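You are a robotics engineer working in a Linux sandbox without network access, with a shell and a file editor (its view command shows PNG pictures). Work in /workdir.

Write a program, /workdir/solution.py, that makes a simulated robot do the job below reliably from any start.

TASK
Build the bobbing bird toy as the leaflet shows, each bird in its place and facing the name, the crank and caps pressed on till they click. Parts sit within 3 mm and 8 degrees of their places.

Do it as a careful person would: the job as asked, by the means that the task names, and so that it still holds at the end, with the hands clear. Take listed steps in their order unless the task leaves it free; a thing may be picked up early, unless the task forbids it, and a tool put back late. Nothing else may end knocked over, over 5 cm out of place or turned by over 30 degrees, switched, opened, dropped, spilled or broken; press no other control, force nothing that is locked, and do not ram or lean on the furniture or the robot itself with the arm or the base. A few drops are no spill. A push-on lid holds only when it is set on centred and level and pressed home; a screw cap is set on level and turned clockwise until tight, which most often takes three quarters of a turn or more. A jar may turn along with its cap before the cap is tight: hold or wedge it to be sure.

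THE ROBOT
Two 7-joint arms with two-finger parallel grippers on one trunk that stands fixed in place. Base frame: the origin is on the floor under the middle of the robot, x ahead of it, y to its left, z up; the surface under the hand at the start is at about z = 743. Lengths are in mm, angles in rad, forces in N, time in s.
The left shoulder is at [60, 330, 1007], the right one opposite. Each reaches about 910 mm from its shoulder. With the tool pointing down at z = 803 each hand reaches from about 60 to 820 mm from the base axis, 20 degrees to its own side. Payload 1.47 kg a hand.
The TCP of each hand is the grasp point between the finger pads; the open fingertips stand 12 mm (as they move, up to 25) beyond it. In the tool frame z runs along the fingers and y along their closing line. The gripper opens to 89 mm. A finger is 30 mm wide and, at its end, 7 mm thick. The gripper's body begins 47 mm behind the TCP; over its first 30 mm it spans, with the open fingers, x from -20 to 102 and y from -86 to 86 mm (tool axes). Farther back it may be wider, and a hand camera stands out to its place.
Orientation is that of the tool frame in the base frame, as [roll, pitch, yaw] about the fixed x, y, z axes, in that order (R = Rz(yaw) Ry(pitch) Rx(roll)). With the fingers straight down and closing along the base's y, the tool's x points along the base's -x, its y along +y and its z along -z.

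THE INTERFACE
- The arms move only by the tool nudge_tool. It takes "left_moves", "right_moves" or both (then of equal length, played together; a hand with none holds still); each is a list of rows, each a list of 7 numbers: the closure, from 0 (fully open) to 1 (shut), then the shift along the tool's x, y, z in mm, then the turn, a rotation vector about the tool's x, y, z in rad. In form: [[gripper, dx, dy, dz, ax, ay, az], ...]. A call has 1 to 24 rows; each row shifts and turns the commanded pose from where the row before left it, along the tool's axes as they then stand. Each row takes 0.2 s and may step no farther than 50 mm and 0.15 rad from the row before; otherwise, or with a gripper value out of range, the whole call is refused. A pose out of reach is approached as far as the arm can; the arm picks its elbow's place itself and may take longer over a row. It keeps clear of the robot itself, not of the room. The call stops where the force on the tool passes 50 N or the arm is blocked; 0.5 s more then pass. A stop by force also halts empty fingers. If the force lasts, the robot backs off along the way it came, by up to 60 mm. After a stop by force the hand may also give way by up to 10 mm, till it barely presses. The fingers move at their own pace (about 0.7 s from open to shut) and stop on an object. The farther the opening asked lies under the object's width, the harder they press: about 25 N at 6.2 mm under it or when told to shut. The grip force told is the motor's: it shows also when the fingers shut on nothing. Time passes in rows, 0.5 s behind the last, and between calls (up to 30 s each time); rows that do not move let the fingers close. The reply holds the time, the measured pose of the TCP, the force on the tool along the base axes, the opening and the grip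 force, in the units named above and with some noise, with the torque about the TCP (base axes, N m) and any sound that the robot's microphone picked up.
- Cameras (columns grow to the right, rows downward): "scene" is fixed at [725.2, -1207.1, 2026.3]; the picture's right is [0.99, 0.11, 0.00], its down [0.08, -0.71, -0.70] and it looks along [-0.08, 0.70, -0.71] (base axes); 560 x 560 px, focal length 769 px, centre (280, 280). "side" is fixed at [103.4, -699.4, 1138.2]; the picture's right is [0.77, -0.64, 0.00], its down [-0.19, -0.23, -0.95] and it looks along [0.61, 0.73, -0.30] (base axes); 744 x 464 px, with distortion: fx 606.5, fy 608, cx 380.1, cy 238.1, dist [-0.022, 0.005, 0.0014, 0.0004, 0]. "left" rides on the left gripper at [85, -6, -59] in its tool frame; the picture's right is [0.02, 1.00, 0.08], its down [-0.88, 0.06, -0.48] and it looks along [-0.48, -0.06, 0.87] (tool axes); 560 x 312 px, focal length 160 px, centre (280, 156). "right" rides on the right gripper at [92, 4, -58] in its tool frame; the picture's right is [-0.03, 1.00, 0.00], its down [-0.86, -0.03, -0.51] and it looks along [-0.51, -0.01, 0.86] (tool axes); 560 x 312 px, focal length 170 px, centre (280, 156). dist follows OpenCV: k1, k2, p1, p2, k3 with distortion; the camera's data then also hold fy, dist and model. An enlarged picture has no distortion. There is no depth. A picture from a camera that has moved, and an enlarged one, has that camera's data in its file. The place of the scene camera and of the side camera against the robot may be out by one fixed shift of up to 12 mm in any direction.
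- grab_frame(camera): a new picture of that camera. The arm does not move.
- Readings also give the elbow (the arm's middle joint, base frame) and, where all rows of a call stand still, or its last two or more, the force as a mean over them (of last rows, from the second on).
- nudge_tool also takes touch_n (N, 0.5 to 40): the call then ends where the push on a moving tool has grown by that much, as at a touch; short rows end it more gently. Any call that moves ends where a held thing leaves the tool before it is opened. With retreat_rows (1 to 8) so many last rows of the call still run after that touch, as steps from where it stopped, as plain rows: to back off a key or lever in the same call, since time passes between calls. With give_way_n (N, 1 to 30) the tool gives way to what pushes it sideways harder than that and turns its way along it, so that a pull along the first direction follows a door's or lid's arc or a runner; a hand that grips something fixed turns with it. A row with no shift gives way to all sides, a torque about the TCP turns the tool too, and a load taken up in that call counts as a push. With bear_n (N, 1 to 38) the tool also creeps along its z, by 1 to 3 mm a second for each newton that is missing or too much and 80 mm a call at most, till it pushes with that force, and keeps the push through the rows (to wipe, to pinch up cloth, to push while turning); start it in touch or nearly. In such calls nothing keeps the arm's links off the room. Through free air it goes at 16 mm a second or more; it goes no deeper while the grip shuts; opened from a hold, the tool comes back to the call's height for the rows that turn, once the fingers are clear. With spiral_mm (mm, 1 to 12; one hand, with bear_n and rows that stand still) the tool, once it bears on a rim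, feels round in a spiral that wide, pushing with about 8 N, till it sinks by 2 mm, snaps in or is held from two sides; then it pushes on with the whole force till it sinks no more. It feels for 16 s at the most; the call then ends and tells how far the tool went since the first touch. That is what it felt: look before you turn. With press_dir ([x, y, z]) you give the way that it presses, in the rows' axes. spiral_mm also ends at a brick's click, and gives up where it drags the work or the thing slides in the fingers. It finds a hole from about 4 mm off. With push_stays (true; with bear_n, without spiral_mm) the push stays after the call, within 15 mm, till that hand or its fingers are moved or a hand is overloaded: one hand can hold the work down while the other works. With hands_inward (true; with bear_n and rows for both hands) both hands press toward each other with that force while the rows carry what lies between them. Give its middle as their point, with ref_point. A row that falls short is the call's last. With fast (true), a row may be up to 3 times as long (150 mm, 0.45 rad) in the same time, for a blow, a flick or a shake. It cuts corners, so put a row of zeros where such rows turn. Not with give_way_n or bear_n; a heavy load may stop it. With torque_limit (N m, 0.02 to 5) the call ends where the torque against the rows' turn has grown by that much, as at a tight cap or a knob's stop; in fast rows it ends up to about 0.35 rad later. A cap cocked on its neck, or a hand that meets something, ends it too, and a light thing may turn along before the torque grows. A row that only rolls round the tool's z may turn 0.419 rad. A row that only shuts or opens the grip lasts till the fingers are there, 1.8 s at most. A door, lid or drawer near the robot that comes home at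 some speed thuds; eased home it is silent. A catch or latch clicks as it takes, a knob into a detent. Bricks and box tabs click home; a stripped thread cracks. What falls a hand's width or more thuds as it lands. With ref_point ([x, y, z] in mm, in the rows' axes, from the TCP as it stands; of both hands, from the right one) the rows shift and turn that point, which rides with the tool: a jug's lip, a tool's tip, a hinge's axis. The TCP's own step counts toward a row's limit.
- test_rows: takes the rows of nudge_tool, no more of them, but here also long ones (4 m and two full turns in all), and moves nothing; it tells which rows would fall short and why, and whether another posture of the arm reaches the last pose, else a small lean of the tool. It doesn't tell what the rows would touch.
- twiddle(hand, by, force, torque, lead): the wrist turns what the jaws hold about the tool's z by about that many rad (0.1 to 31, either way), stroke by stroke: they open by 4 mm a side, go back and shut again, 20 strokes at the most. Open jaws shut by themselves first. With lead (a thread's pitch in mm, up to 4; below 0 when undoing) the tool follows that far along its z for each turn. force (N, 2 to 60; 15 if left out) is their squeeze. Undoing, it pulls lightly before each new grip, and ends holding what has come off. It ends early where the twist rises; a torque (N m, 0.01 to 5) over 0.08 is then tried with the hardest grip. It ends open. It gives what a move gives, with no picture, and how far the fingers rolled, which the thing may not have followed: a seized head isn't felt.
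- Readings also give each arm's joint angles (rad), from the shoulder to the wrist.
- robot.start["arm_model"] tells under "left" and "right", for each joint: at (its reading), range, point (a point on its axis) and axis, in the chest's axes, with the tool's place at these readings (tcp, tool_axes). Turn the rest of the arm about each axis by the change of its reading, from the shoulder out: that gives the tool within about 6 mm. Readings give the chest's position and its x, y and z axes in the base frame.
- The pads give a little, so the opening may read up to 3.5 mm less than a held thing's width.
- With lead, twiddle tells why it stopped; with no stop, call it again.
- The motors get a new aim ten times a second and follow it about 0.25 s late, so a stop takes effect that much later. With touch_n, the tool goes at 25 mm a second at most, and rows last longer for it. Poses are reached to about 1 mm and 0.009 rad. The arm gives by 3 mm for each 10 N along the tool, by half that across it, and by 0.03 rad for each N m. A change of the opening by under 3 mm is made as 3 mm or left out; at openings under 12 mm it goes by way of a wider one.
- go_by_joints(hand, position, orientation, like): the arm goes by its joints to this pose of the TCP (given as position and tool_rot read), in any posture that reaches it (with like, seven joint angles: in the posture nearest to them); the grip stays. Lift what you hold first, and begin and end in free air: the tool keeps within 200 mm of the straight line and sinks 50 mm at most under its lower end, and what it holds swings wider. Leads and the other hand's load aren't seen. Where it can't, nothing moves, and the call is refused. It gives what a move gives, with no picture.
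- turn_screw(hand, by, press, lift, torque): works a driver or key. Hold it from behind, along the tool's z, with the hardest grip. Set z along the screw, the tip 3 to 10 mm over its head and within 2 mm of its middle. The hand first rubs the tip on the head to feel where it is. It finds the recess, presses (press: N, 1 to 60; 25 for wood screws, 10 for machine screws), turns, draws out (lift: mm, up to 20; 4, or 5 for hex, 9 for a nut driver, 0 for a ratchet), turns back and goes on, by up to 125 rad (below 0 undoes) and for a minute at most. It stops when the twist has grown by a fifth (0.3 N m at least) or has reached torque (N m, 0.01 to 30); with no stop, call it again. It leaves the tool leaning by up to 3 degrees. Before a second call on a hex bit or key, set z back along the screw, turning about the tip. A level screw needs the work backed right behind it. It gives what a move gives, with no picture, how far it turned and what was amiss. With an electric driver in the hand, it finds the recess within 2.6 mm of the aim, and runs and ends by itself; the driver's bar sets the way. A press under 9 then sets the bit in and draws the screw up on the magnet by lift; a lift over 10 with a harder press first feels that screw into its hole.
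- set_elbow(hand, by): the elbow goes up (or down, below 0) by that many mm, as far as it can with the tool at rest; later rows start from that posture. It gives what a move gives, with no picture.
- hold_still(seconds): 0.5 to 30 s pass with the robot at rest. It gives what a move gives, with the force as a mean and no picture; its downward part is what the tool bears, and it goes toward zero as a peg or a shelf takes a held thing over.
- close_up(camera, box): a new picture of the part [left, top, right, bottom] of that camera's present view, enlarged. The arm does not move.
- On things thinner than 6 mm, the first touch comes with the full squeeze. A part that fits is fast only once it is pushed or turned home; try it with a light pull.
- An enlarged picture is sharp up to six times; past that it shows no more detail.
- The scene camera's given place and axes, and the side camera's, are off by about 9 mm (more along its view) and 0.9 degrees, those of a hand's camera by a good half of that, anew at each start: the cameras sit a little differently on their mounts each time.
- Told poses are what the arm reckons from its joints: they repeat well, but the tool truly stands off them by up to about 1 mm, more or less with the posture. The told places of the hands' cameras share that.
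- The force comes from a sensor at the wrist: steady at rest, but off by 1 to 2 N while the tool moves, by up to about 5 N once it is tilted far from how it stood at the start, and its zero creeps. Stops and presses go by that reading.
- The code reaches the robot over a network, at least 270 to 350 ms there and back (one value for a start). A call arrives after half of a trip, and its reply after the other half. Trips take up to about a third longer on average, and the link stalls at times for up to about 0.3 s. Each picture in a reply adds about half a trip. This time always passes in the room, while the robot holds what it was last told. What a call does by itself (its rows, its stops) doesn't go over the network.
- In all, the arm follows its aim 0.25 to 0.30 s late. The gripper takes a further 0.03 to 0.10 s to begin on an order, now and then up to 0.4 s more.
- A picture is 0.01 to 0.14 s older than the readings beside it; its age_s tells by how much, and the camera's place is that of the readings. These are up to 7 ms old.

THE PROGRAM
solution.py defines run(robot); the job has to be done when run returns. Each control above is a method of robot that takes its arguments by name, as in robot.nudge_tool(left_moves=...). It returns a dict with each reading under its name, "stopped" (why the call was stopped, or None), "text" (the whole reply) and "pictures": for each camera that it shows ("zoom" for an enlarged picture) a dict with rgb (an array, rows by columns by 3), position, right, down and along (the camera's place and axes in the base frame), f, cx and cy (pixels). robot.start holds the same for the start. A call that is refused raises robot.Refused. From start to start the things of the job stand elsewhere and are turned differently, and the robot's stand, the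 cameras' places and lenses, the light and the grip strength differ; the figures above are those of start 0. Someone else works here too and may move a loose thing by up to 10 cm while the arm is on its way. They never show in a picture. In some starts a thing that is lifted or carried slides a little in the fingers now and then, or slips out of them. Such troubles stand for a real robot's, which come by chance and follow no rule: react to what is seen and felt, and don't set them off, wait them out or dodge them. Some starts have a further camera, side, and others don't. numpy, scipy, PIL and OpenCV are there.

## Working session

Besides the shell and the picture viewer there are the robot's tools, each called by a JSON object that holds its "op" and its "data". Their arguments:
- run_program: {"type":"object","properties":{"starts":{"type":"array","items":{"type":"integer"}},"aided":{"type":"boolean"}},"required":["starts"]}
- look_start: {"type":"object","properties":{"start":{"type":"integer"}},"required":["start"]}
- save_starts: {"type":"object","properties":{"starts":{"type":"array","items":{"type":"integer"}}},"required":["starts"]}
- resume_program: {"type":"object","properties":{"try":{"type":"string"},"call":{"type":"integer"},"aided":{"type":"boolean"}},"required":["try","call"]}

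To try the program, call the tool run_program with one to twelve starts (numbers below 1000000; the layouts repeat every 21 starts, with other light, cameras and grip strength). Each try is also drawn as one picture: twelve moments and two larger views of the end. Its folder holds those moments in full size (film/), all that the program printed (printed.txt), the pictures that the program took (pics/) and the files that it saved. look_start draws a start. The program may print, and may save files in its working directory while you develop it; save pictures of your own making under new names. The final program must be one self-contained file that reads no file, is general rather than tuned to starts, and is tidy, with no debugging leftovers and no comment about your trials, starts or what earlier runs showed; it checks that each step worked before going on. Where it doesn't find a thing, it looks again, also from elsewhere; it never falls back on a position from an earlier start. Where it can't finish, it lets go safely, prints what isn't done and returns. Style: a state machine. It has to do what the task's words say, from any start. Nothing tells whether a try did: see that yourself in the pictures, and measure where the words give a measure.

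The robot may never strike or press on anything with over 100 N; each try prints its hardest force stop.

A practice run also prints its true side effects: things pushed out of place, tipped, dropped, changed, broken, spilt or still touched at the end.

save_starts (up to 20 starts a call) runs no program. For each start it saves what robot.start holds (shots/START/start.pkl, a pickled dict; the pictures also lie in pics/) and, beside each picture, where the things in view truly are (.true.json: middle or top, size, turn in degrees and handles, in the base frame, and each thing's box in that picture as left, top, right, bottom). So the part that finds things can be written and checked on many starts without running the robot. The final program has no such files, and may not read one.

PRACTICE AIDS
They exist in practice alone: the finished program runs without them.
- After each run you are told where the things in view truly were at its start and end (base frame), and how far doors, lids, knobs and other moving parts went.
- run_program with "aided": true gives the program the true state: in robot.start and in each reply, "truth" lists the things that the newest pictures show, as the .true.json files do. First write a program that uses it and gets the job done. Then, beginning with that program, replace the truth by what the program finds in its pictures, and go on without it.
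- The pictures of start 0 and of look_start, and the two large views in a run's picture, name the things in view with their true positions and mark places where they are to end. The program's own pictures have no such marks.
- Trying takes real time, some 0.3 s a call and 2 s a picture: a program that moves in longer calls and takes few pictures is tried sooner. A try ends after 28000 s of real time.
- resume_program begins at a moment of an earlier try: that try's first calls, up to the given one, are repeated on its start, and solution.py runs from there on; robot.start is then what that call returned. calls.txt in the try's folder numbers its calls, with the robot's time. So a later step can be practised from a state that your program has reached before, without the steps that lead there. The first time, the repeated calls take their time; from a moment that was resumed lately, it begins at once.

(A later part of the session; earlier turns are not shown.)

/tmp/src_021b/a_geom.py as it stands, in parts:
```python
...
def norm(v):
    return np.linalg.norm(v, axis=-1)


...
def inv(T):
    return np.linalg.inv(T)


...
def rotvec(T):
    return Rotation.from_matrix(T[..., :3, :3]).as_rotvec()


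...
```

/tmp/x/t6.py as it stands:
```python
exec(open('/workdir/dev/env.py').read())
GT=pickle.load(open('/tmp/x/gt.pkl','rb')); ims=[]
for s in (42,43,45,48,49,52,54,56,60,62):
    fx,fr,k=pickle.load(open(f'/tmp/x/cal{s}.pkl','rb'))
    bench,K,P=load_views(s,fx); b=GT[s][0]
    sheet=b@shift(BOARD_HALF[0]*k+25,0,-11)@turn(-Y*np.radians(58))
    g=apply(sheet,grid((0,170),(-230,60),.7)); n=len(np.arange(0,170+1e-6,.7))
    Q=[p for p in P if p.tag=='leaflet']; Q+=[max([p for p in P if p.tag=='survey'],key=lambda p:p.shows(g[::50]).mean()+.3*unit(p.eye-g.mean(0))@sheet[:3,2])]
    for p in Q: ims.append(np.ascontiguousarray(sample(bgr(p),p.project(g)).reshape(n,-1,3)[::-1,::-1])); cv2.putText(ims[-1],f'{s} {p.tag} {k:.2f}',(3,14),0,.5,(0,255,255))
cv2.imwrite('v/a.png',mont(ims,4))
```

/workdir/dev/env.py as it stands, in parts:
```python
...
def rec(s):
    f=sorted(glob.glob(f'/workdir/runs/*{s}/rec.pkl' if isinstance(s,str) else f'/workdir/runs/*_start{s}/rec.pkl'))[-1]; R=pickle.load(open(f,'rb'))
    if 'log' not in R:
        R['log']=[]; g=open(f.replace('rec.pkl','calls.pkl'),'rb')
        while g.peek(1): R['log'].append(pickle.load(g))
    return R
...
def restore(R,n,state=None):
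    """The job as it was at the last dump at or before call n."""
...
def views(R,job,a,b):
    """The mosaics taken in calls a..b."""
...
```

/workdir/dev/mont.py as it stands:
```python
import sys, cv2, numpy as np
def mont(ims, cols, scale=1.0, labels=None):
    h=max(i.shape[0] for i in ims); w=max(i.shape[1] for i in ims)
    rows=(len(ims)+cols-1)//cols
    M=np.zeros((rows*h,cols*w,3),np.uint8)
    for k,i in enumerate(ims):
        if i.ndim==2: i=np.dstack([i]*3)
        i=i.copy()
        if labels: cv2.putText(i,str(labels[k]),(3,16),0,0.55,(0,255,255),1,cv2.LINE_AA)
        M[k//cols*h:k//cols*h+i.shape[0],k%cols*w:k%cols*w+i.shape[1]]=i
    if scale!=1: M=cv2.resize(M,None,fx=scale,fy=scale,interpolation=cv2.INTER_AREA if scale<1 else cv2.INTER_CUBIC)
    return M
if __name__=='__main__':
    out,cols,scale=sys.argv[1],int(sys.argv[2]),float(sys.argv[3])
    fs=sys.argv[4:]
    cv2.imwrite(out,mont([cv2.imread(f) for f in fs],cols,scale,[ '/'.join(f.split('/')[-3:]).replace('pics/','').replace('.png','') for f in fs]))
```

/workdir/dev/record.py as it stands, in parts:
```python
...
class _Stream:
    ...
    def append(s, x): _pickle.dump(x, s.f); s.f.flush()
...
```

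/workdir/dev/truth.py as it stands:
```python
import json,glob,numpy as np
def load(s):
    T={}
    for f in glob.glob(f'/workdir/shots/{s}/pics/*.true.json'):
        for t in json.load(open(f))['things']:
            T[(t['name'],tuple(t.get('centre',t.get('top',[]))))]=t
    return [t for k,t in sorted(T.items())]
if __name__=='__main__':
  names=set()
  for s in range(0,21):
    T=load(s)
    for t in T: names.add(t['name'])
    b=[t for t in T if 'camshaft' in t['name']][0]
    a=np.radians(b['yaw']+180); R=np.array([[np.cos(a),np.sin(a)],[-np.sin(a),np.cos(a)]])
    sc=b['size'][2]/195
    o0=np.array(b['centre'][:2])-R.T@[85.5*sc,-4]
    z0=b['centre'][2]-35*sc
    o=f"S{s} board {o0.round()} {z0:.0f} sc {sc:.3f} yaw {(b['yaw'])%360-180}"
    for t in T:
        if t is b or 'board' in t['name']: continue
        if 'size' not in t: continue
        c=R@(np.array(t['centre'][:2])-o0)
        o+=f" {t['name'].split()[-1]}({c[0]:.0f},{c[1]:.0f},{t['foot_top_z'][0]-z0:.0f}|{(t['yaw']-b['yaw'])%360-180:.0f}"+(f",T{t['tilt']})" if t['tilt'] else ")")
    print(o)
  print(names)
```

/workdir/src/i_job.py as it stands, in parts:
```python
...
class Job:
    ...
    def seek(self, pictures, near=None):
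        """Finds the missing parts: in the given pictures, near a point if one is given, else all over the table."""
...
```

```bash
cd /workdir && pkill -f t6.py; sed -n 1,330p src/i_job.py
```

```text
# --------------------------------------------------------------------------- the job

FRAME_DOUBTS = [10, 10, 1, 0.002, 0.002, 0.1]  # of its shift and turn, as a single picture shows it


class State(Enum):
    FIND_BOARD = auto()
    CALIBRATE = auto()
    FIND_PARTS = auto()
    READ_LEAFLET = auto()
    PLAN = auto()
    APPROACH = auto()
    GRASP = auto()
    SET_DOWN = auto()
    SLIDE_TOY = auto()
    CARRY = auto()
    LINE_UP = auto()
    INSERT = auto()
    RELEASE = auto()
    PRESS = auto()
    RECOVER = auto()
    INSPECT = auto()
    STRAIGHTEN = auto()
    FINISH = auto()
    DONE = auto()


class Job:
    """The state machine: each state is a method that returns the next state."""

    def __init__(self, robot):
        self.robot, self.bench = robot, Bench(robot)
        self.frame = self.step = self.hold = self.lookout = self.goal = None
        self.steps, self.survey, self.brace = [], [], []
        self.state, self.counts = State.FIND_BOARD, Counter()

    def run(self):
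        while self.state is not State.DONE:
            LOG("==", self.state.name)
            DUMP(self, self.state)
            try:
                self.state = getattr(self, self.state.name.lower())()
            except (Trouble, self.robot.Refused, ValueError) as trouble:
                print("%s: %s" % (self.step.name if self.step else "looking", trouble))
                LOG("TROUBLE", _tb.format_exc() if isinstance(trouble, ValueError) else trouble)
                self.state = self.after_trouble()

    def after_trouble(self):
        """Tries again after a fresh look, or gives up when one step has gone wrong too often."""
        if self.hold:
            self.hold.arm.mishaps.append(self.hold.arm.pose)
        if self.state is State.FINISH:
            return State.DONE
        if self.count("troubles") > (8 if self.steps else 3):
            return State.FINISH
        return State.RECOVER if self.steps else State.FIND_BOARD

    def count(self, what):
        """Counts how often something has come to pass in the present step."""
        self.counts[self.step, what] += 1
        return self.counts[self.step, what]

    # ---- getting ready

    def find_board(self):
        bench = self.bench
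        area = WORK_PLACE + grid((-210, 220), (-480, 560), 40)
        for arm in bench.arms:
            elsewhere = shift(*bench.chance.uniform((0, -40, 0), (60, 40, 60)) * bool(self.counts))
            arm.swing_to(elsewhere @ bench.resting_pose(arm))
        board, scale, found = find_board([arm.look(area) for arm in bench.arms], WORK_PLACE[2])
        if found < 0.5:
            raise Trouble("the board isn't seen")
        bench.parts = []
        bench.set_board(board, scale, unknown_height=115)
        self.frame = Part("frame", scale)
        spots = apply(board, grid((-160, 100), (-240, 240), 6))
        pictures = [arm.look(np.vstack([spots, spots + 100 * Z])) for arm in bench.arms]
        found = search(pictures, self.frame.shape, headings(np.eye(4), range(0, 180, 6)), spots, 5)
        if not found:
            raise Trouble("the frame isn't seen")
        self.frame.pose = found[0][1]
        return State.CALIBRATE

    def half_of_board(self, arm):
        return apply(self.bench.board, grid((-200, 170), sorted((0, 385 * arm.sign)), 46))

    def calibrate(self):
        """Looks at the frame from near and at the board from afar, and fits cameras, scale and board to that."""
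        bench, frame = self.bench, self.frame
        pictures, hands, surveys = [], [], ([], [])
        for hand, arm in enumerate(bench.arms):
            near = bench.viewpoints(arm, apply(frame.pose, frame.shape.corners), 235, 5)
            for pose in near:
                bench.travel(arm, pose)
                pictures.append(bench.look_at(arm, frame.shape, frame.pose, 22))
            for pose in bench.viewpoints(arm, self.half_of_board(arm), 390, 3):
                bench.travel(arm, pose)
                surveys[hand].append(bench.look(arm, self.half_of_board(arm), 1.3))
                if surveys[hand][-1].shows(apply(frame.pose, frame.shape.corners)).mean() > 0.3:
                    pictures.append(bench.look_at(arm, frame.shape, frame.pose, 25))
            bench.rest(arm)
            hands += [hand] * (len(pictures) - len(hands))
        fixes, pose, scale, found = calibrate(pictures, hands, frame.pose, bench.scale)
        LOG("calibration", scale, found, *[np.r_[f[:3, 3], 1000 * rotvec(f)] for f in fixes])
        if min(np.median(found[np.equal(hands, hand)]) for hand in (0, 1)) < 0.7:
            raise Trouble("the pictures of the frame don't agree")
        for picture, hand in zip(pictures, hands):
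            picture.pose = picture.pose @ fixes[hand]
        mat = apply(bench.board, grid((-130, 130), (-330, 330), 10))
        for arm, fix, survey in zip(bench.arms, fixes, surveys):
            arm.set_mount(arm.mount @ fix)
            arm.mat_tint = np.median(np.vstack([picture.tints(mat[picture.shows(mat)]) for picture in survey]), axis=0)
            for picture in survey:
                picture.pose, picture.mat_tint = picture.pose @ fix, arm.mat_tint
        self.survey = surveys[0] + surveys[1]
        board = shift(0, 0, pose[2, 3] - bench.board[2, 3]) @ bench.board
        bench.set_board(refine_board(self.survey + pictures, board, scale), scale)
        self.frame = Part("frame", scale)
        self.frame.pose = pose
        bench.parts = [self.frame, Part("deck", scale), Part("camshaft", scale)]
        bench.parts += [Part("bird", scale, paint) for paint in BIRD_NAMES]
        bench.parts += [Part(kind, scale) for kind in ("crank", "rod", "rod", "rod", "cap", "cap")]
        return State.FIND_PARTS

    def find_parts(self):
        self.seek(self.survey)
        if self.missing() and self.count("searches") < 2:
            raise Trouble("not found: " + ", ".join(part.name for part in self.missing()))
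        return State.READ_LEAFLET

    def read_leaflet(self):
        bench = self.bench
        sheet = bench.board @ shift(BOARD_HALF[0] * bench.scale + 25, 0, -BOARD_THICKNESS) @ turn(-Y * np.radians(58))
        pictures, self.survey = self.survey, []
        for y in (-130, -60, 0, 130):
            sureness, order = max((read_bird_order(picture, sheet) for picture in pictures), key=lambda read: read[0])
            LOG("leaflet", sureness, order)
            if sureness > 0.4:
                self.steps = building_steps(self.frame, order, bench.scale)
                return State.PLAN
            pictures = bench.look_round(apply(sheet, (50, y, 0)), 130, 2)
        raise Trouble("the leaflet can't be read")

    # ---- finding and following parts

    def missing(self):
        return [part for part in self.bench.parts if part.pose is None]

    def spot(self, pictures, spots, least):
        """Gives the missing parts the places on some spots at which the pictures show them."""
        bench = self.bench
        terrain = Terrain(bench.floor.heights, bench.bodies())
        for name in dict.fromkeys(part.name for part in self.missing()):
            wanted = [part for part in self.missing() if part.name == name]
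            shape = wanted[0].shape
            for score, pose in sightings(pictures, wanted[0], spots, bench.bodies(), terrain, len(wanted)):
                skin = apply(pose, shape.skin)
                buried = sum(np.mean(body.distance(apply(inv(at), skin)) < 0.5) for body, at in bench.bodies()[1:])
                if wanted and score > least and buried < 0.15:
                    wanted.pop().pose = right_way_round(pictures, wanted[-1], pose, bench.bodies())
                    LOG("found", name, score, apply(pose, shape.centre), pose[:3, 0], pose[:3, 2])

    def seek(self, pictures, near=None):
        """Finds the missing parts: in the given pictures, near a point if one is given, else all over the table."""
        bench = self.bench
        spots = grid((200, 950), (-650, 750), 2)
        x, y = apply(inv(bench.board), spots)[:, :2].T
        spots = spots[(x > -300) & (x < 180) & (abs(y) < 440)]
        spots[:, 2] = bench.floor.height(spots)
        on_board = spots[:, 2] > bench.board[2, 3] - 1
        for least in (SURE, SURE, (SURE + LIKELY) / 2, LIKELY)[near is None:]:
            if not self.missing():
                break
            pictures = pictures or self.look_all_over()
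            on_things = np.c_[spots[:, :2], Terrain(0, bench.bodies()).height(spots)]
            for places in (spots[on_board], spots[~on_board], on_things[on_things[:, 2] > 0]):
                self.spot(pictures, places if near is None else places[norm((places - near)[:, :2]) < 180], least)
            pictures = near = None

    def look_all_over(self):
        bench, pictures = self.bench, []
        for arm in bench.arms:
            if not arm.load:
                bench.rest(bench.other(arm))
                arm.set_gap(WIDEST_GAP)
                for pose in bench.viewpoints(arm, self.half_of_board(arm), 350, 3):
                    bench.travel(arm, pose)
                    pictures.append(bench.look(arm, self.half_of_board(arm), 1.6))
        return pictures

    def built(self):
        return [step.part for step in self.steps if step.part]

    def spare(self):
        """The parts that lie about."""
        others = self.built() + self.missing() + [arm.load for arm in self.bench.arms]
        return [part for part in self.bench.parts[1:] if part not in others]

    def refit(self, pictures, part, doubts, start=None):
        """Whether the pictures show a part about where it was; if so, its exact place is noted."""
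        members = [member for member in self.built() if member.kind == "deck" and part is self.frame]
        shape, screens = joined(part, members), self.bench.bodies([part, *members])
        score, pose = best_fit(pictures, shape, part.pose if start is None else start, doubts, screens)
        LOG("refit", part.name, score, apply(pose, part.shape.centre) - apply(part.pose, part.shape.centre), 57.3 * rotvec(pose @ inv(part.pose)))
        SHOW(pictures, shape, pose, screens)
        if score > LIKELY:
            self.shift_part(part, pose)
        return score > LIKELY

    def shift_part(self, part, pose):
        """Notes a part's pose; the frame takes along what is built into it."""
        for member in self.built() * (part is self.frame) + [part]:
            member.pose = pose @ inv(part.pose) @ member.pose

    def follow(self, arm, part, doubts, start=None):
        if not self.refit([self.bench.look_at(arm, part.shape, part.pose)], part, doubts, start):
            raise Trouble("the %s isn't where it should be" % part.name)

    def level_frame(self):
        """The frame's pose, set level on the board."""
        pose = self.frame.pose
        return frames([*pose[:2, 3], self.bench.board[2, 3]], unit(pose[:3, 0] * [1, 1, 0]), Z)

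    def follow_frame(self, arm):
        """Measures the frame as this hand's camera sees it from where it is."""
        self.follow(arm, self.frame, FRAME_DOUBTS, self.level_frame())

    def follow_crank(self, crank):
        """Measures how the crank is turned about its axis, from the side on which its knob shows."""
        pictures = self.bench.look_round(apply(crank.pose, crank.shape.centre), 50, 2, side=crank.pose[:3, 2])
        start = right_way_round(pictures, crank, crank.pose, self.bench.bodies([crank]))
        if not self.refit(pictures, crank, level_doubts(crank.shape), start):
            raise Trouble("the crank isn't where it should be")

    def take_stock(self, centre):
        """Looks round a place, and finds anew whatever is no longer there as it was."""
        bench, frame = self.bench, self.frame
        centre = np.r_[centre[:2], bench.board[2, 3] + 40]
        pictures = bench.look_round(centre, 135, 3)
        for part in [frame] + self.spare():
            screens = [] if part is frame else bench.bodies([part])
            views = [picture for picture in pictures if exposure(picture, part.shape, part.pose, screens) > 0.45]
            doubts = (level_doubts if part is frame or len(views) < 2 else free_doubts)(part.shape)
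            if not views and part is not (self.hold and self.hold.part) or self.refit(views, part, doubts):
                continue
            if part is frame:
                self.shift_part(frame, find_toy(pictures, frame, self.built(), bench.board[2, 3]))
            else:
                part.pose = None
        self.seek(pictures, centre)

    def feel_in_hand(self):
        """Checks that the part is still held, and measures how it sits in the fingers."""
        arm, part = self.hold.arm, self.hold.part
        if arm.gap < 4:
            raise Trouble("the fingers are empty")
        picture, screens = self.bench.look_at(arm, part.shape, part.pose), self.bench.bodies([part])
        tool = picture.pose @ inv(arm.mount)
        in_hand, found, slid = fit_in_fingers(picture, tool, part.shape, part.taken, screens)
        LOG("in hand", part.name, found, arm.gap - self.hold.width, apply(in_hand @ inv(part.taken), (0, 0, 15)) - (0, 0, 15), 57.3 * rotvec(in_hand @ inv(part.taken)), "SLID" * int(slid))
        SHOW([picture], part.shape, tool @ in_hand, screens)
        if found < 0.45:
            raise Trouble("it isn't seen in the fingers")
        part.in_hand, part.pose = in_hand, arm.pose @ in_hand
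        if slid:
            part.taken = in_hand

    # ---- one part

    def plan(self):
        """Ticks off the next step if its part sits in place, else chooses a part and a hold for it."""
        step = self.step = next((step for step in self.steps if not step.part), None)
        self.hold = None
        if not step:
            return State.INSPECT
        parts = [part for part in self.spare() if part.name == step.name]
        seated = next(filter(step.holds, parts), None)
        if seated and (self.counts[step, "insertions"] or self.counts[step, "holds"] > 10):
            if step.loose and self.count("presses") <= 3:
                return State.PRESS
            step.part = seated
            return State.PLAN
        if self.count("holds") > 16:
            return State.FINISH
        if not parts:
            raise Trouble("it isn't found")
        for part in parts:
            part.pose = self.bench.grounded(part)
        for cramped in (False, True):
            self.bench.cramped = cramped
            hold = min((Holds(self.bench, part, step).best() for part in parts), key=lambda hold: hold.cost)
            self.hold = hold if np.isfinite(hold.cost) else self.clearing_hold(parts[0])
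            if self.hold:
                LOG("hold", self.hold.part.name, self.hold.cost, cramped, self.hold.arm.side, self.hold.tool[:3, 1:].T.ravel(), self.hold.set_down is not None and self.hold.set_down[:3, 2:].T.ravel())
                return State.APPROACH
        raise Trouble("no hand can take it from where it lies to its place")

    def clearing_hold(self, part):
        """A hold that moves what leaves the hands no room for a part: another part, or the toy itself."""
        bench, frame, start = self.bench, self.frame, self.frame.pose

        def possible_without(things):
            return np.isfinite(Holds(bench, part, self.step, things).best().cost)

        places = np.vstack([apply(part.pose, part.shape.skin), apply(start, np.outer((-130, 130), X))])
        others = sorted((other for other in self.spare() if other is not part),
                        key=lambda other: other.shape.distance(apply(inv(other.pose), places)).min())
        if others and possible_without(others):
            other = next(other for count, other in enumerate(others, 1) if possible_without(others[:count]))
            hold = Holds(bench, other, [step for step in self.steps if step.name == other.name][-1]).aside()
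            if np.isfinite(hold.cost):
                return hold
            others = []
        if np.isfinite(Holds(bench, part, self.step, [frame, *self.built(), *others]).taking.min()):
            for hold in toy_slides(bench, self.built()):
                self.shift_part(frame, hold.set_down)
                helps = possible_without(others)
                self.shift_part(frame, start)
                if helps:
                    return hold
        return None

    def approach(self):
        bench, (_, part, arm, tool, width, _) = self.bench, self.hold
        grasp, doubts = inv(part.pose) @ tool, level_doubts(part.shape)
        if part.kind == "cap" and abs(part.pose[2, 2]) > 0.9:
            doubts[5] = 1e-5
```

```bash
cd /workdir && sed -n 330,650p src/i_job.py
```

```text
            doubts[5] = 1e-5
        bench.rest(bench.other(arm))
        arm.set_gap(width + PLAY)
        bench.travel(arm, hovering(tool))
        self.follow(arm, part, doubts)
        self.hold = self.hold._replace(tool=part.pose @ grasp)
        return State.GRASP

    def grasp(self):
        _, part, arm, tool, width, set_down = self.hold
        arm.glide(backed_off(tool, 25), tool, pace=5, touch_n=5)
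        astray = (inv(arm.pose) @ tool)[:3, 3]
        LOG("grasp", astray)
        if norm(astray) > 2.5:
            raise Trouble("the fingers met something on their way down")
        arm.set_gap(0)
        self.counts[self.step, "insertions"] = 0
        if abs(arm.gap - width) > 6:
            arm.set_gap(width + PLAY)
            raise Trouble("the fingers didn't close on it as they should")
        if part is self.frame:
            return State.SLIDE_TOY
        if part is self.step.part:
            return State.STRAIGHTEN
        arm.load = part
        part.in_hand = part.taken = shift(astray[0], 0, astray[2]) @ inv(tool) @ part.pose
        arm.move_to(shift(0, 0, HOVER) @ tool, pace=12)
        self.feel_in_hand()
        return State.CARRY if set_down is None else State.SET_DOWN

    def slide_toy(self):
        arm, frame = self.hold.arm, self.frame
        grasp = inv(frame.pose) @ self.hold.tool
        arm.glide(self.hold.set_down @ grasp, pace=5, touch_n=18)
        self.shift_part(frame, arm.pose @ inv(grasp))
        self.let_go()
        self.follow_frame(arm)
        return State.PLAN

    def tool_for(self, poses):
        """The best tool pose that brings the held part to a pose, or to one of several."""
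        arm, part, terrain = self.hold.arm, self.hold.part, self.bench.terrain()
        tools = (poses.reshape(-1, 1, 4, 4) @ part.twins @ inv(part.in_hand)).reshape(-1, 4, 4)
        for lift in (0, 3, 8):
            costs = awkwardness(arm, shift(0, 0, lift) @ tools, arm.gap, terrain, lenient=lift > 0)
            if np.isfinite(costs.min()):
                return tools[np.argmin(costs + 0.03 * abs(solve_joints(arm.shoulder, tools)[0][:, 6] - arm.joints[6]))]
        raise Trouble("it can't be put there as it now sits in the fingers")

    def set_down(self):
        arm, part = self.hold.arm, self.hold.part
        self.bench.travel(arm, shift(0, 0, HOVER) @ self.tool_for(self.hold.set_down))
        self.feel_in_hand()
        self.put_down(self.tool_for(self.hold.set_down))
        part.pose = nearest_twin(part, self.hold.set_down, part.pose)
        self.follow(arm, part, level_doubts(part.shape))
        if part.kind == "crank":
            self.follow_crank(part)
        return State.PLAN

    def put_down(self, tool):
        self.hold.arm.glide(shift(0, 0, -3) @ tool, pace=4, touch_n=4)
        self.let_go()

    def put_aside(self):
        """Frees the hand: the part is laid on a bare spot, on a steady side if that can be done."""
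        bench, arm, part = self.bench, self.hold.arm, self.hold.part
        try:
            tool = self.tool_for(np.array([pose for _, pose in resting_poses(bench, part, 2)]))
        except Trouble:
            corners = apply(part.pose, part.shape.corners)
            spot = min(free_spots(bench, part), key=lambda spot: norm(spot - arm.shoulder))
            tool = shift(*spot - [*corners.mean(0)[:2], corners[:, 2].min()]) @ arm.pose
        bench.travel(arm, shift(0, 0, HOVER) @ tool)
        self.put_down(tool)

    def let_go(self):
        arm = self.hold.arm
        arm.glide(arm.pose)
        arm.load = None
        arm.set_gap(max(arm.gap, self.hold.width) + PLAY)
        arm.move_to(backed_off(arm.pose, 25), hovering(arm.pose), pace=12)

    def carry(self):
        """Brings the part to a place over its seat from which the camera sees that seat."""
        bench, arm, step = self.bench, self.hold.arm, self.step
        self.lookout = step.before(self.tool_for(step.seat), 20)
        if step.name == "crank":
            self.lookout = shift(0, 0, 50) @ self.lookout
        else:
            hosts = [step.host.part] if step.host else []
            mouths = [cap.mouth for cap in self.steps if cap.name == "cap"] if step.name == "deck" else [step.mouth]
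            points = np.vstack([ball_points(mouth, 7) for mouth in mouths])
            self.lookout = bench.vantage(arm, self.lookout, [self.frame, *hosts], points)
        LOG("vantage", (self.lookout - step.before(self.tool_for(step.seat), 20))[:3, 3])
        bench.travel(arm, self.lookout)
        if step.name == "crank":
            self.follow_frame(arm)
            self.set_brace()
        self.counts[step, "misses"] = 0
        return State.LINE_UP

    def line_up(self):
        """Measures the seat and the held part with the same camera, from the same place."""
        bench, arm, part, step, frame = self.bench, self.hold.arm, self.hold.part, self.step, self.frame
        self.feel_in_hand()
        self.follow_frame(arm)
        astray = np.zeros(3)
        if step.host:
            host = step.host.part
            seat = nearest_twin(host, step.host.seat, host.pose)
            self.follow(arm, host, step.host.slack, seat)
            astray = apply(host.pose @ inv(seat), step.mouth) - step.mouth
        elif step.name == "cap":
            pin = bench.look(arm, ball_points(step.mouth, 15))
            pose = fit_pose([pin], frame.shape, frame.pose, [1, 1] + [1e-5] * 4, (1.5, 1, 0.5), bench.bodies([frame]))
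            SHOW([pin], frame.shape, pose, bench.bodies([frame]))
            astray = (pose - frame.pose)[:3, 3]
        LOG("host", astray)
        self.goal = shift(*astray) @ nearest_twin(part, step.seat, part.pose) @ inv(part.in_hand)
        return State.INSERT

    def set_brace(self):
        """Sets the free hand's fingers behind the far post, so that the frame bears the push on the crank."""
        arm, point, way, pose = plan_brace(self.bench, self.bench.terrain())
        if pose is None:
            raise Trouble("there is no room to hold the frame")
        arm.set_gap(BRACE_GAP)
        self.bench.travel(arm, shift(*50 * Z - 12 * way) @ pose, make_room=False)
        self.brace = [(arm, point, way)]
        arm.move_to(shift(*-12 * way) @ pose, pace=5, touch_n=6)
        arm.glide(pose, pace=3, touch_n=4)

    def lift_brace(self):
        while self.brace:
            arm, _, way = self.brace.pop()
            arm.move_to(shift(*-8 * way) @ arm.pose, shift(*60 * Z - 8 * way) @ arm.pose, pace=8)
            self.bench.rest(arm)

    def insert(self):
        """Slides the part in; where it won't go, it is drawn back to be measured anew and tried a little aside."""
        arm, part, step, inward = self.hold.arm, self.hold.part, self.step, self.step.inward
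        clicks, misses = arm.clicks, self.counts[step, "misses"]
        aside = apply(turn(inward * 2.4 * misses), 1.2 * misses ** 0.5 * self.frame.pose[:3, 1])
        goal = shift(*aside) @ self.goal
        outside = step.before(goal, step.standoff)
        above = arm.raised(outside, self.lookout[2, 3])
        if norm((outside - arm.pose)[:3, 3]) > 5:
            arm.move_to(above, outside, pace=10, touch_n=8)
        arm.settle_at(step.before(goal, 3), step.mouth - 3 * inward, inward)
        self.count("insertions")
        short = self.work_in(goal)
        if short > step.play and arm.clicks == clicks:
            arm.move_to(outside, above, self.lookout, pace=8)
            if self.count("misses") > 3:
                raise Trouble("it doesn't go in")
            return State.LINE_UP
        if step.name == "rod" and abs(short) > 2:
            for borne in (other for other in self.steps if step in (other, other.host)):
                borne.place = shift(0, 0, short) @ borne.place
        if step.loose and arm.clicks == clicks:
            press_home([(arm, apply(part.pose, (0, 0, 7)), inward), *self.brace], short + (3 if self.brace else 2))
        step.loose &= arm.clicks == clicks
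        LOG("seated", step.name, arm.clicks - clicks, (arm.pose - goal)[:3, 3])
        return State.RELEASE

    def work_in(self, goal):
        """Pushes the part gently on, and rocks it ever wider where it catches. Tells how far short it stays."""
        arm, step, inward = self.hold.arm, self.step, self.step.inward
        clicks, home = arm.clicks, shift(*inward * ((goal - arm.aim)[:3, 3] @ inward)) @ arm.aim
        for overrun, radius in zip((step.overrun, 3, 3, 3, 3), (1.5, 2.5, 3.5, 4.5, 0)):
            arm.glide(shift(*overrun * inward) @ home, pace=2.5, touch_n=5)
            short = (goal - arm.pose)[:3, 3] @ inward
            LOG("short", step.name, short, (arm.pose - goal)[:3, 3], "MISS", self.counts[step, "misses"], radius, arm.side, "F", arm.force)
            if arm.gap < 4:
                raise Trouble("the fingers are empty")
            if short < step.play or arm.clicks > clicks or not radius:
                return short
            point, twist = step.seat[:3, 3] - short * inward, radius / max(self.hold.part.shape.radius, 35)
            arm.rock(shift(*-short * inward) @ home, point, inward, radius, twist)

    def release(self):
        arm, part, step = self.hold.arm, self.hold.part, self.step
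        self.let_go()
        self.lift_brace()
        self.follow_frame(arm)
        self.follow(arm, part, step.slack, nearest_twin(part, step.seat, part.pose))
        LOG("check", part.name, apply(inv(self.frame.pose) @ part.pose, part.shape.centre) - apply(step.place, part.shape.centre))
        if not step.holds(part):
            raise Trouble("it doesn't seem to sit right")
        return State.PLAN

    def press(self):
        """A part that sits in place but hasn't clicked is pushed home with shut fingers."""
        bench, step = self.bench, self.step
        point = apply(step.seat, Z * bench.scale * (CAP_HEIGHT if step.name == "cap" else CRANK_THICKNESS))
        arm = min(bench.arms, key=lambda arm: norm(point - 300 * step.inward - arm.shoulder))
        pose = poking_pose(arm, point, step.inward, 0, bench.terrain())
        if pose is None:
            raise Trouble("there is no room to press it")
        on_frame, clicks = inv(self.frame.pose) @ pose, arm.clicks
        bench.rest(bench.other(arm))
        arm.set_gap(0)
        bench.travel(arm, shift(*50 * Z - 10 * step.inward) @ pose)
        self.follow_frame(arm)
        if step.name == "crank":
            self.set_brace()
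        pose = self.frame.pose @ on_frame
        arm.move_to(shift(*-10 * step.inward) @ pose, pace=5, touch_n=6)
        arm.glide(shift(*3 * step.inward) @ pose, pace=2.5, touch_n=5)
        press_home([(arm, point, step.inward), *self.brace], 8)
        step.loose &= arm.clicks == clicks
        arm.move_to(shift(*-8 * step.inward) @ pose, shift(*60 * Z - 8 * step.inward) @ pose, pace=8)
        self.lift_brace()
        return State.PLAN

    def free_hands(self):
        """Draws the hands back from whatever they touch, and notes whether a part is still held."""
        for arm in self.bench.arms:
            if arm.pose[2, 3] < self.bench.board[2, 3] + 220:
                arm.glide(arm.pose, arm.raised(arm.pose, arm.pose[2, 3] + 50), pace=8)
            else:
                arm.glide(arm.pose)
            if arm.gap < 4:
                arm.load = None
        self.brace = []

    def recover(self):
        self.free_hands()
        part = self.hold.part if self.hold else self.frame
        if self.hold and self.hold.arm.load:
            before = self.frame.pose
            self.take_stock(before[:3, 3])
            if norm((self.frame.pose - before)[:3, 3]) > 4 and self.hold.set_down is None:
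                return State.CARRY
            self.put_aside()
        self.take_stock((self.frame if part.pose is None else part).pose[:3, 3])
        return State.PLAN

    # ---- the end

    def inspect(self):
        """Looks the finished toy over: a bird that has left its place is put on again, a part askew set straight."""
        pictures = self.bench.look_round(apply(self.frame.pose, (0, 0, 90)), 115, 3, 2.2)
        if not self.refit(pictures, self.frame, level_doubts(self.frame.shape)):
            raise Trouble("the toy isn't where it was")
        for step in self.steps[-3:]:
            if not (self.refit(pictures, step.part, free_doubts(step.part.shape)) and step.holds(step.part)):
                step.part = None
            LOG("final", step.name, *([(inv(step.seat) @ step.part.pose)[:3, 3], 57.3 * rotvec(inv(step.seat) @ step.part.pose)] if step.part else []))
        if len(self.built()) < len(self.steps):
            raise Trouble("a bird doesn't sit right")
        self.measure_leans(pictures, self.steps[-3:])
        self.measure_spin(self.steps[1])
        for step in self.steps:
            if step.askew > 0.7:
                holds = Holds(self.bench, step.part, step)
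                self.step, self.hold = step, holds.cheapest(holds.taking + holds.prices(step.part.pose @ step.righting))
                LOG("askew", step.name, step.askew, self.hold.cost, self.hold.arm.side, self.hold.tool[:3, 1:].T.ravel())
                if np.isfinite(self.hold.cost) and self.count("straightenings") <= 5:
                    return State.APPROACH
        return State.FINISH

    def measure_leans(self, pictures, steps):
        """Notes how far each bird leans, measured in each picture against the frame in that same picture.

        Its righting leads it a little past upright, which draws the foot of its rod back under it.
        """
        readings, pivot = {step: [] for step in steps}, Z * (SOCKET_DEPTH - 0.75 * ROD_LENGTH)
        for picture in pictures:
            framed = self.refit([picture], self.frame, FRAME_DOUBTS, self.level_frame())
            for step, leans in readings.items():
                if framed and self.refit([picture], step.part, step.slack, step.seat):
                    middle = step.part.shape.centre
                    leans.append((apply(inv(step.seat) @ step.part.pose, middle) - middle) * (1, 1, 0))
                    lean = np.median(leans, axis=0)
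                    step.askew = norm(lean) / MOST_ASIDE
                    step.righting = turn(np.cross(lean + 1.1 * unit(lean), Z) / norm(middle - pivot), pivot)
        LOG("leans", *[(step.name, round(3 * float(step.askew), 1), [round(float(l[1]), 1) for l in leans]) for step, leans in readings.items()])

    def measure_spin(self, step):
        """Notes how far the work on rods and birds has turned the shaft, as the crank shows it."""
        step.part.pose = step.seat
        self.follow_crank(step.part)
        spin = rotvec(inv(step.seat) @ step.part.pose)[2]
        step.askew, step.righting = abs(spin) / MOST_TURNED, turn(-Z * np.clip(spin, -0.25, 0.25))
        LOG("spin", 57.3 * spin)

    def straighten(self):
        """Turns the gripped crank back, or leads the gripped bird upright; come what may, the fingers then open."""
        arm, part = self.hold.arm, self.hold.part
        grasp, part.pose = inv(part.pose) @ arm.pose, part.pose @ self.step.righting
        with suppress(Trouble, self.robot.Refused):
            arm.settle_at(part.pose @ grasp, apply(part.pose, part.shape.centre), Z)
        LOG("straightened", self.step.name, arm.force)
        return State.RELEASE

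    def finish(self):
        """Leaves the hands empty and clear, and tells how far the job got."""
        for _ in range(3):
            try:
                self.free_hands()
                if self.hold and self.hold.arm.load:
                    self.put_aside()
                for arm in self.bench.arms:
                    self.bench.rest(arm)
                break
            except (Trouble, self.robot.Refused) as trouble:
                print("clearing the hands: %s" % trouble)
        undone = [step.name + " (no click)" for step in self.steps if step.part and step.loose]
        undone += [step.name + " (askew)" for step in self.steps if step.part and step.askew > 1]
        undone += [step.name for step in self.steps if not step.part] if self.steps else ["the whole toy"]
        print("Not done: " + ", ".join(undone) if undone else "The toy is built.")
        return State.DONE


def run(robot):
    Job(robot).run()
```

```bash
cd /workdir && cat dev/env.py; cat /tmp/rep.py; nproc
```

```text
import sys,pickle,time,glob,json,os
sys.path.insert(0,'/workdir/dev')
from mont import mont
import truth
for f in sorted(glob.glob('/workdir/src/*.py')): exec(compile(open(f).read(),f,'exec'))
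np.set_printoptions(suppress=True,precision=2,linewidth=200)
def LOG(*a): print(*[np.round(x,2) if isinstance(x,(np.ndarray,float)) else x for x in a])
KEEP={}
def dec(d): return dict(d,rgb=cv2.imdecode(d['rgb'],1))
def rec(s):
    f=sorted(glob.glob(f'/workdir/runs/*{s}/rec.pkl' if isinstance(s,str) else f'/workdir/runs/*_start{s}/rec.pkl'))[-1]; R=pickle.load(open(f,'rb'))
    if 'log' not in R:
        R['log']=[]; g=open(f.replace('rec.pkl','calls.pkl'),'rb')
        while g.peek(1): R['log'].append(pickle.load(g))
    return R
def bgr(p): return (np.clip((p.rgb[:,:,::-1]/255)**0.8,0,1)*255).astype(np.uint8)
def draw(pic,items,k=2,crop=True,size=None):
    im=cv2.resize(bgr(pic),None,fx=k,fy=k,interpolation=cv2.INTER_CUBIC); allp=[]
    for shape,pose in items:
        o=Outline(pic,shape,pose,[i for i in items if i[1] is not pose]); P=(o.pixels+.5)*k-.5; allp.append(P)
        for p in P: cv2.circle(im,(int(p[0]*16),int(p[1]*16)),12,(255,255,0),-1,cv2.LINE_AA,4)
    P=np.vstack(allp if crop is True or not crop else allp[:crop])
    if crop and len(P):
        a=np.maximum(P.min(0)-25*k,0).astype(int); b=(P.max(0)+25*k).astype(int); im=im[a[1]:b[1],a[0]:b[0]]
    if size:
        f=min(size[0]/im.shape[1],size[1]/im.shape[0]); im=cv2.resize(im,None,fx=f,fy=f,interpolation=cv2.INTER_AREA)
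    return im
def euler(T): return np.degrees(Rotation.from_matrix(T[:3,:3]).as_euler('xyz'))
def true_board(s):
    T=truth.load(s%21 if s>39 else s); sh=[t for t in T if 'camshaft' in t['name']][0]; cr=[t for t in T if 'crank' in t['name']][0]; f=[t for t in T if 'frame' in t['name']][0]
    sc=sh['size'][2]/200; b=[t for t in T if 'project board' in t['name']]
    yaw=(b[0]['yaw']+45)%90-45 if b else cr['yaw'] if s%21!=18 else 4
    B=turn(Z*np.radians(yaw)); B[:3,3]=np.array(sh['centre'])-B[:3,:3]@[88*sc,-4,0]
    if b: B[:2,3]=b[0]['centre'][:2]
    B[2,3]=f['foot_top_z'][0]
    return B,sc,T
def load_views(s,fixes=None):
    R=rec(s); K=R['keep']
    class Rb: start=R['start']
    bench=Bench(Rb); out=[]
    if fixes is not None:
        for a,f in zip(bench.arms,fixes): a.set_mount(a.mount@f)
    for tag,side,d in K['pics']:
        a=bench.arms[side=='right']; p=Picture(dec(d),d['tool']@a.mount,[(a.hand(88)[0],d['tool'])]); p.tag=tag; p.side=side; out.append(p)
    return bench,K,out
def SHOW(*a): pass
def DUMP(*a): pass
def TEST(*a): return False
class Replay:
    """Plays a recorded run back to the program, call by call."""
    class Refused(Exception): pass
    def __init__(s,R,n=0): s.R=R; s.start=R['start']; s.n=n
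    def __getattr__(s,name):
        def call(**kw):
            nm,k,r=s.R['log'][s.n]; s.n+=1
            assert nm==name,(s.n,nm,name)
            if isinstance(r,str): raise s.Refused(r)
            return dict(r,pictures={c:dec(v) for c,v in r['pictures'].items()})
        return call
def restore(R,n,state=None):
    """The job as it was at the last dump at or before call n."""
    key=[k for k in R['keep'] if k[0]<=n and state in(None,k[1])][-1]; K=R['keep'][key]
    job=Job(Replay(R,key[0])); b=job.bench; b.set_board(K['board'],K['scale']); b.parts=[]
    for kind,paint,pose,ih in K['parts']:
        p=Part(kind,b.scale,paint); p.pose,p.in_hand,p.taken=pose,ih,ih; b.parts.append(p)
    job.frame=b.parts[0]; P=lambda i:None if i is None else b.parts[i]
    last=[r for _,_,r in R['log'][:key[0]] if not isinstance(r,str) and 'left_position' in r][-1]
    for a,(m,tm,tint,cl,load,*_) in zip(b.arms,K['arms']): a.set_mount(m); a.mat_tint=tint; a.closure=cl; a.load=P(load); a.note(last); a.aim=a.pose
    if K['steps']:
        inv_names={v:k for k,v in BIRD_NAMES.items()}
        job.steps=building_steps(job.frame,[inv_names[s[0]] for s in K['steps'][-3:]],b.scale)
        for s,(_,i,l) in zip(job.steps,K['steps']): s.part=P(i); s.loose=l
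        job.step=None if K['step'] is None else job.steps[K['step']]
    if K['hold']: h=K['hold']; job.hold=Hold(h[0],P(h[1]),b.arms[h[2]],*h[3:])
    job.goal=K['goal']; return job
def views(R,job,a,b):
    """The mosaics taken in calls a..b."""
    out=[]; n=a-1; log=R['log']
    while n<min(b,len(log)):
        if log[n][0]!='close_up': n+=1; continue
        last=[r for _,_,r in log[:n] if not isinstance(r,str) and 'left_position' in r][-1]
        side=log[n][1]['camera']; arm=job.bench.arms[side=='right']; m=n+1; B=lambda i:np.array(log[i][1]['box'])
        while m<len(log) and log[m][0]=='close_up' and log[m][1]['camera']==side and abs((B(m)[2]-B(m)[0])-(B(n)[2]-B(n)[0]))<1e-6 and (abs(B(m)[0]-B(m-1)[2])<1e-6 or abs(B(m)[1]-B(m-1)[3])<1e-6): m+=1
        shots=[dec(log[i][2]['pictures']['zoom']) for i in range(n,m)]; w=sum(abs(B(i)[1]-B(n)[1])<1e-6 for i in range(n,m))
        tool=camera_pose(shots[0])@inv(arm.told_mount)
        p=Picture({**shots[0],'rgb':np.vstack([np.hstack([s['rgb'] for s in shots[k:k+w]]) for k in range(0,len(shots),w)])},tool@arm.mount,[(arm.hand(last[side+'_finger_gap'])[0],tool)],arm.mat_tint)
        p.n=m; p.tiles=m-n; p.side=side; p.tool=tool; out.append(p); n=m
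    return out
J,H,F,G='src/i_job.py','src/h_plan.py','src/f_bench.py','src/g_sight.py'
def rep(f,a,b):
    t=open(f).read(); assert t.count(a)==1,(f,a,t.count(a)); open(f,'w').write(t.replace(a,b))
2
```

```bash
cd /workdir && cat > /tmp/t7.py <<'EOF'
import sys; sys.dont_write_bytecode=True
exec(open('/workdir/dev/env.py').read())
from multiprocessing import Pool
cv2.setNumThreads(1)
def LOG(*a): pass
_s=sightings; _se=search
def one(s):
    global sightings, search
    R=rec(s); ks=[k for k in R['keep'] if isinstance(k,tuple)]
    n=[k[0] for k in ks if k[1]=='PLAN'][0]; m=[k[0] for k in ks if k[1]=='FIND_PARTS'][-1]; job=restore(R,n,'PLAN'); b=job.bench
    V=views(R,job,8,m); V=[p for k,p in enumerate(V) if k==0 or norm(p.eye-V[k-1].eye)>3]; P=sum(([p for p in V if p.side==sd][-3:] for sd in('left','right')),[])
    sh=b.parts[2]; ref=sh.pose; out=[s]
    for p in b.parts[2:]: p.pose=None
    def d(q): return '%s %s'%(np.round((inv(ref)@q)[:3,3],1),np.round(57.3*rotvec(inv(ref)@q)))
    def search(*a):
        r=_se(*a); out.append('  spots %d, true spot dist %.1f'%(len(a[3]), norm((a[3]-ref[:3,3])[:,:2]).min(initial=999)))
        for sc,q in r: out.append('   rough %.2f %s dz %.1f'%(sc,d(q),q[2,3]-ref[2,3]))
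        return r
    def sightings(pics,part,*a):
        r=_s(pics,part,*a)
        for sc,q in r[:4]: out.append('  fit %.2f %s'%(sc,d(q)))
        raise Trouble
    with suppress(Trouble): job.seek(P)
    print('\n'.join(out),flush=True)
with Pool(2) as P: P.map(one,sys.argv[1:],1)
EOF
OMP_NUM_THREADS=1 python /tmp/t7.py 024_start152 021_start145 021_start129 017_start89 021_start132
```

```text
021_start145
  spots 199, true spot dist 1.0
   rough 0.65 [ 4.8 -5.7  3.2] [  0. 180.  -0.] dz -5.7
   rough 0.53 [ 0.4 -5.7 47.2] [  0. 180.  -0.] dz -5.7
  spots 206, true spot dist 1.0
   rough 0.65 [ 4.1 -4.7 -0.3] [  0.  -0. -90.] dz -4.7
   rough 0.55 [ 1.1 -4.6 47.2] [-127.  127.   -1.] dz -4.7
  spots 199, true spot dist 1.0
   rough 0.67 [ 4.8 -4.3  3.2] [180.  -0.   1.] dz -4.3
   rough 0.55 [-10.8  -4.3  -0.4] [ -9.   0. 180.] dz -4.3
  spots 206, true spot dist 1.0
   rough 0.68 [ 4.1 -4.7  3.2] [127. 127.   1.] dz -4.7
   rough 0.55 [ 4.1 -4.7 47.3] [-125. -125.    5.] dz -4.7
  fit 0.72 [ 0.4 -0.1  0.1] [152.  96.  -0.]
  fit 0.67 [0.  0.6 0.2] [140. 111.   1.]
  fit 0.60 [-0.4  0.6 -0. ] [-176.  -37.    1.]
  fit 0.50 [-0.3  0.6 -0.3] [ -0.   3. -86.]
024_start152
  spots 242, true spot dist 3.9
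   rough 0.60 [-0.2 -7.1 47.9] [ -17. -178.   -0.] dz -7.0
   rough 0.57 [-5.4 -6.1  8. ] [ 17. 176.  -1.] dz -7.0
  spots 243, true spot dist 3.9
   rough 0.59 [ 0.8 -6.1 47.9] [ 114. -138.   -1.] dz -6.0
   rough 0.57 [-4.6 -5.2  0. ] [-113.  137.   -5.] dz -6.0
  spots 242, true spot dist 3.9
   rough 0.60 [-5.3 -4.6  0.1] [  9.  -1. 169.] dz -5.6
   rough 0.59 [ 0.5 -5.7 47.9] [-178.   17.   10.] dz -5.6
  spots 243, true spot dist 3.9
   rough 0.60 [ 3.6 -6.7 47.9] [-135. -111.    6.] dz -6.0
   rough 0.58 [-4.6 -5.2 -0. ] [ 5.  4. 79.] dz -6.0
  fit 0.45 [ 0.2 -0.5 49.7] [ -17. -179.   -0.]
  fit 0.38 [-1.   4.7  0.4] [ 129. -125.   -0.]
  fit 0.36 [ 0.5 -3.1 47.7] [ -20. -179.    0.]
  fit 0.34 [ 0.9 -7.3 46.6] [ -17. -179.    0.]
021_start129
  spots 209, true spot dist 1.4
   rough 0.76 [ 6.  -7.3  6.6] [ 0.  0. -1.] dz -7.1
   rough 0.56 [-7.4 -7.  -0.3] [  -1. -180.   -0.] dz -7.1
  spots 209, true spot dist 1.4
   rough 0.72 [ 5.3 -6.2  6.6] [ -0.   1. -91.] dz -6.1
   rough 0.58 [-7.  -6.   3.7] [-121.  123.  -10.] dz -6.1
  spots 209, true spot dist 1.4
   rough 0.69 [ 5.7 -5.8 10.5] [-180.    1.    1.] dz -5.7
   rough 0.58 [-8.1 -5.5 -0.4] [-179.    2.  -15.] dz -5.7
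  spots 209, true spot dist 1.4
   rough 0.70 [ 6.7 -6.2  6.6] [ 1.  0. 89.] dz -6.1
   rough 0.57 [ 4.6 -6.2 23. ] [-3. -4. 89.] dz -6.1
  fit 0.70 [ 2.3 -3.5  3.2] [-0. -0. -2.]
  fit 0.65 [ 4.2 -7.2  5.2] [ 0. -0. -1.]
  fit 0.60 [ 1.8 -3.   2.2] [-178.  -23.    0.]
  fit 0.56 [ 3.9 -5.7  4.4] [-180.    1.    0.]
017_start89
  spots 211, true spot dist 2.1
   rough 0.62 [ 5.7 -6.6 -1.2] [  -6. -179.   -0.] dz -6.3
   rough 0.56 [ 2.8 -6.5 46.9] [  -6. -179.   -0.] dz -6.3
  spots 210, true spot dist 2.1
   rough 0.62 [ 6.5 -5.6 -1.2] [ 123. -131.   -2.] dz -5.2
   rough 0.56 [  1.5  -5.2 -49.1] [ 123. -131.   -2.] dz -5.2
  spots 211, true spot dist 2.1
   rough 0.65 [ 5.8 -5.1 -1.2] [-180.    6.    2.] dz -4.8
   rough 0.56 [  0.8  -4.8 -49. ] [  2.  -0. 176.] dz -4.8
  spots 210, true spot dist 2.1
   rough 0.65 [ 5.1 -5.5 -1.2] [-131. -123.    1.] dz -5.2
   rough 0.55 [-5.7 -4.8  3.1] [ 5.  5. 86.] dz -5.2
  fit 0.69 [-0.1  0.  -0.1] [-155.  -91.   -0.]
  fit 0.51 [-0.3  0.6  0.3] [ 0. -0. 98.]
  fit 0.44 [ 0.2 -0.3 49.8] [  -7. -180.   -0.]
  fit 0.43 [ -0.9   0.6 -50.3] [  -1.    2. -157.]
021_start132
  spots 216, true spot dist 1.5
   rough 0.63 [ 1.6 -6.  -1.6] [   3. -176.    0.] dz -6.1
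   rough 0.56 [ 0.  -6.1 43.1] [ -3. 174.   0.] dz -6.1
  spots 213, true spot dist 1.5
   rough 0.63 [-0.4 -5.1 -5.3] [ -3.   3. -88.] dz -5.0
   rough 0.55 [ 1.8 -5.  39.2] [-128.  125.   -2.] dz -5.0
  spots 216, true spot dist 1.5
   rough 0.66 [ 1.5 -4.6 -1.6] [180.   3.  -6.] dz -4.7
   rough 0.54 [ 2.8 -4.6 44.1] [   2.   -0. -178.] dz -4.7
  spots 213, true spot dist 1.5
   rough 0.65 [ 0.5 -5.  -1.6] [125. 128.   2.] dz -5.0
   rough 0.54 [ 3.1 -4.9 47.8] [-124. -127.    4.] dz -5.0
  fit 0.78 [-0.   0.  -0.1] [-154.  -93.   -0.]
  fit 0.78 [-0.1  0.1 -0.1] [-153.  -94.   -0.]
  fit 0.77 [ 0.  0. -0.] [-159.  -84.    0.]
  fit 0.52 [ 0.2 -0.9 -0.8] [  0.   0. -67.]
```

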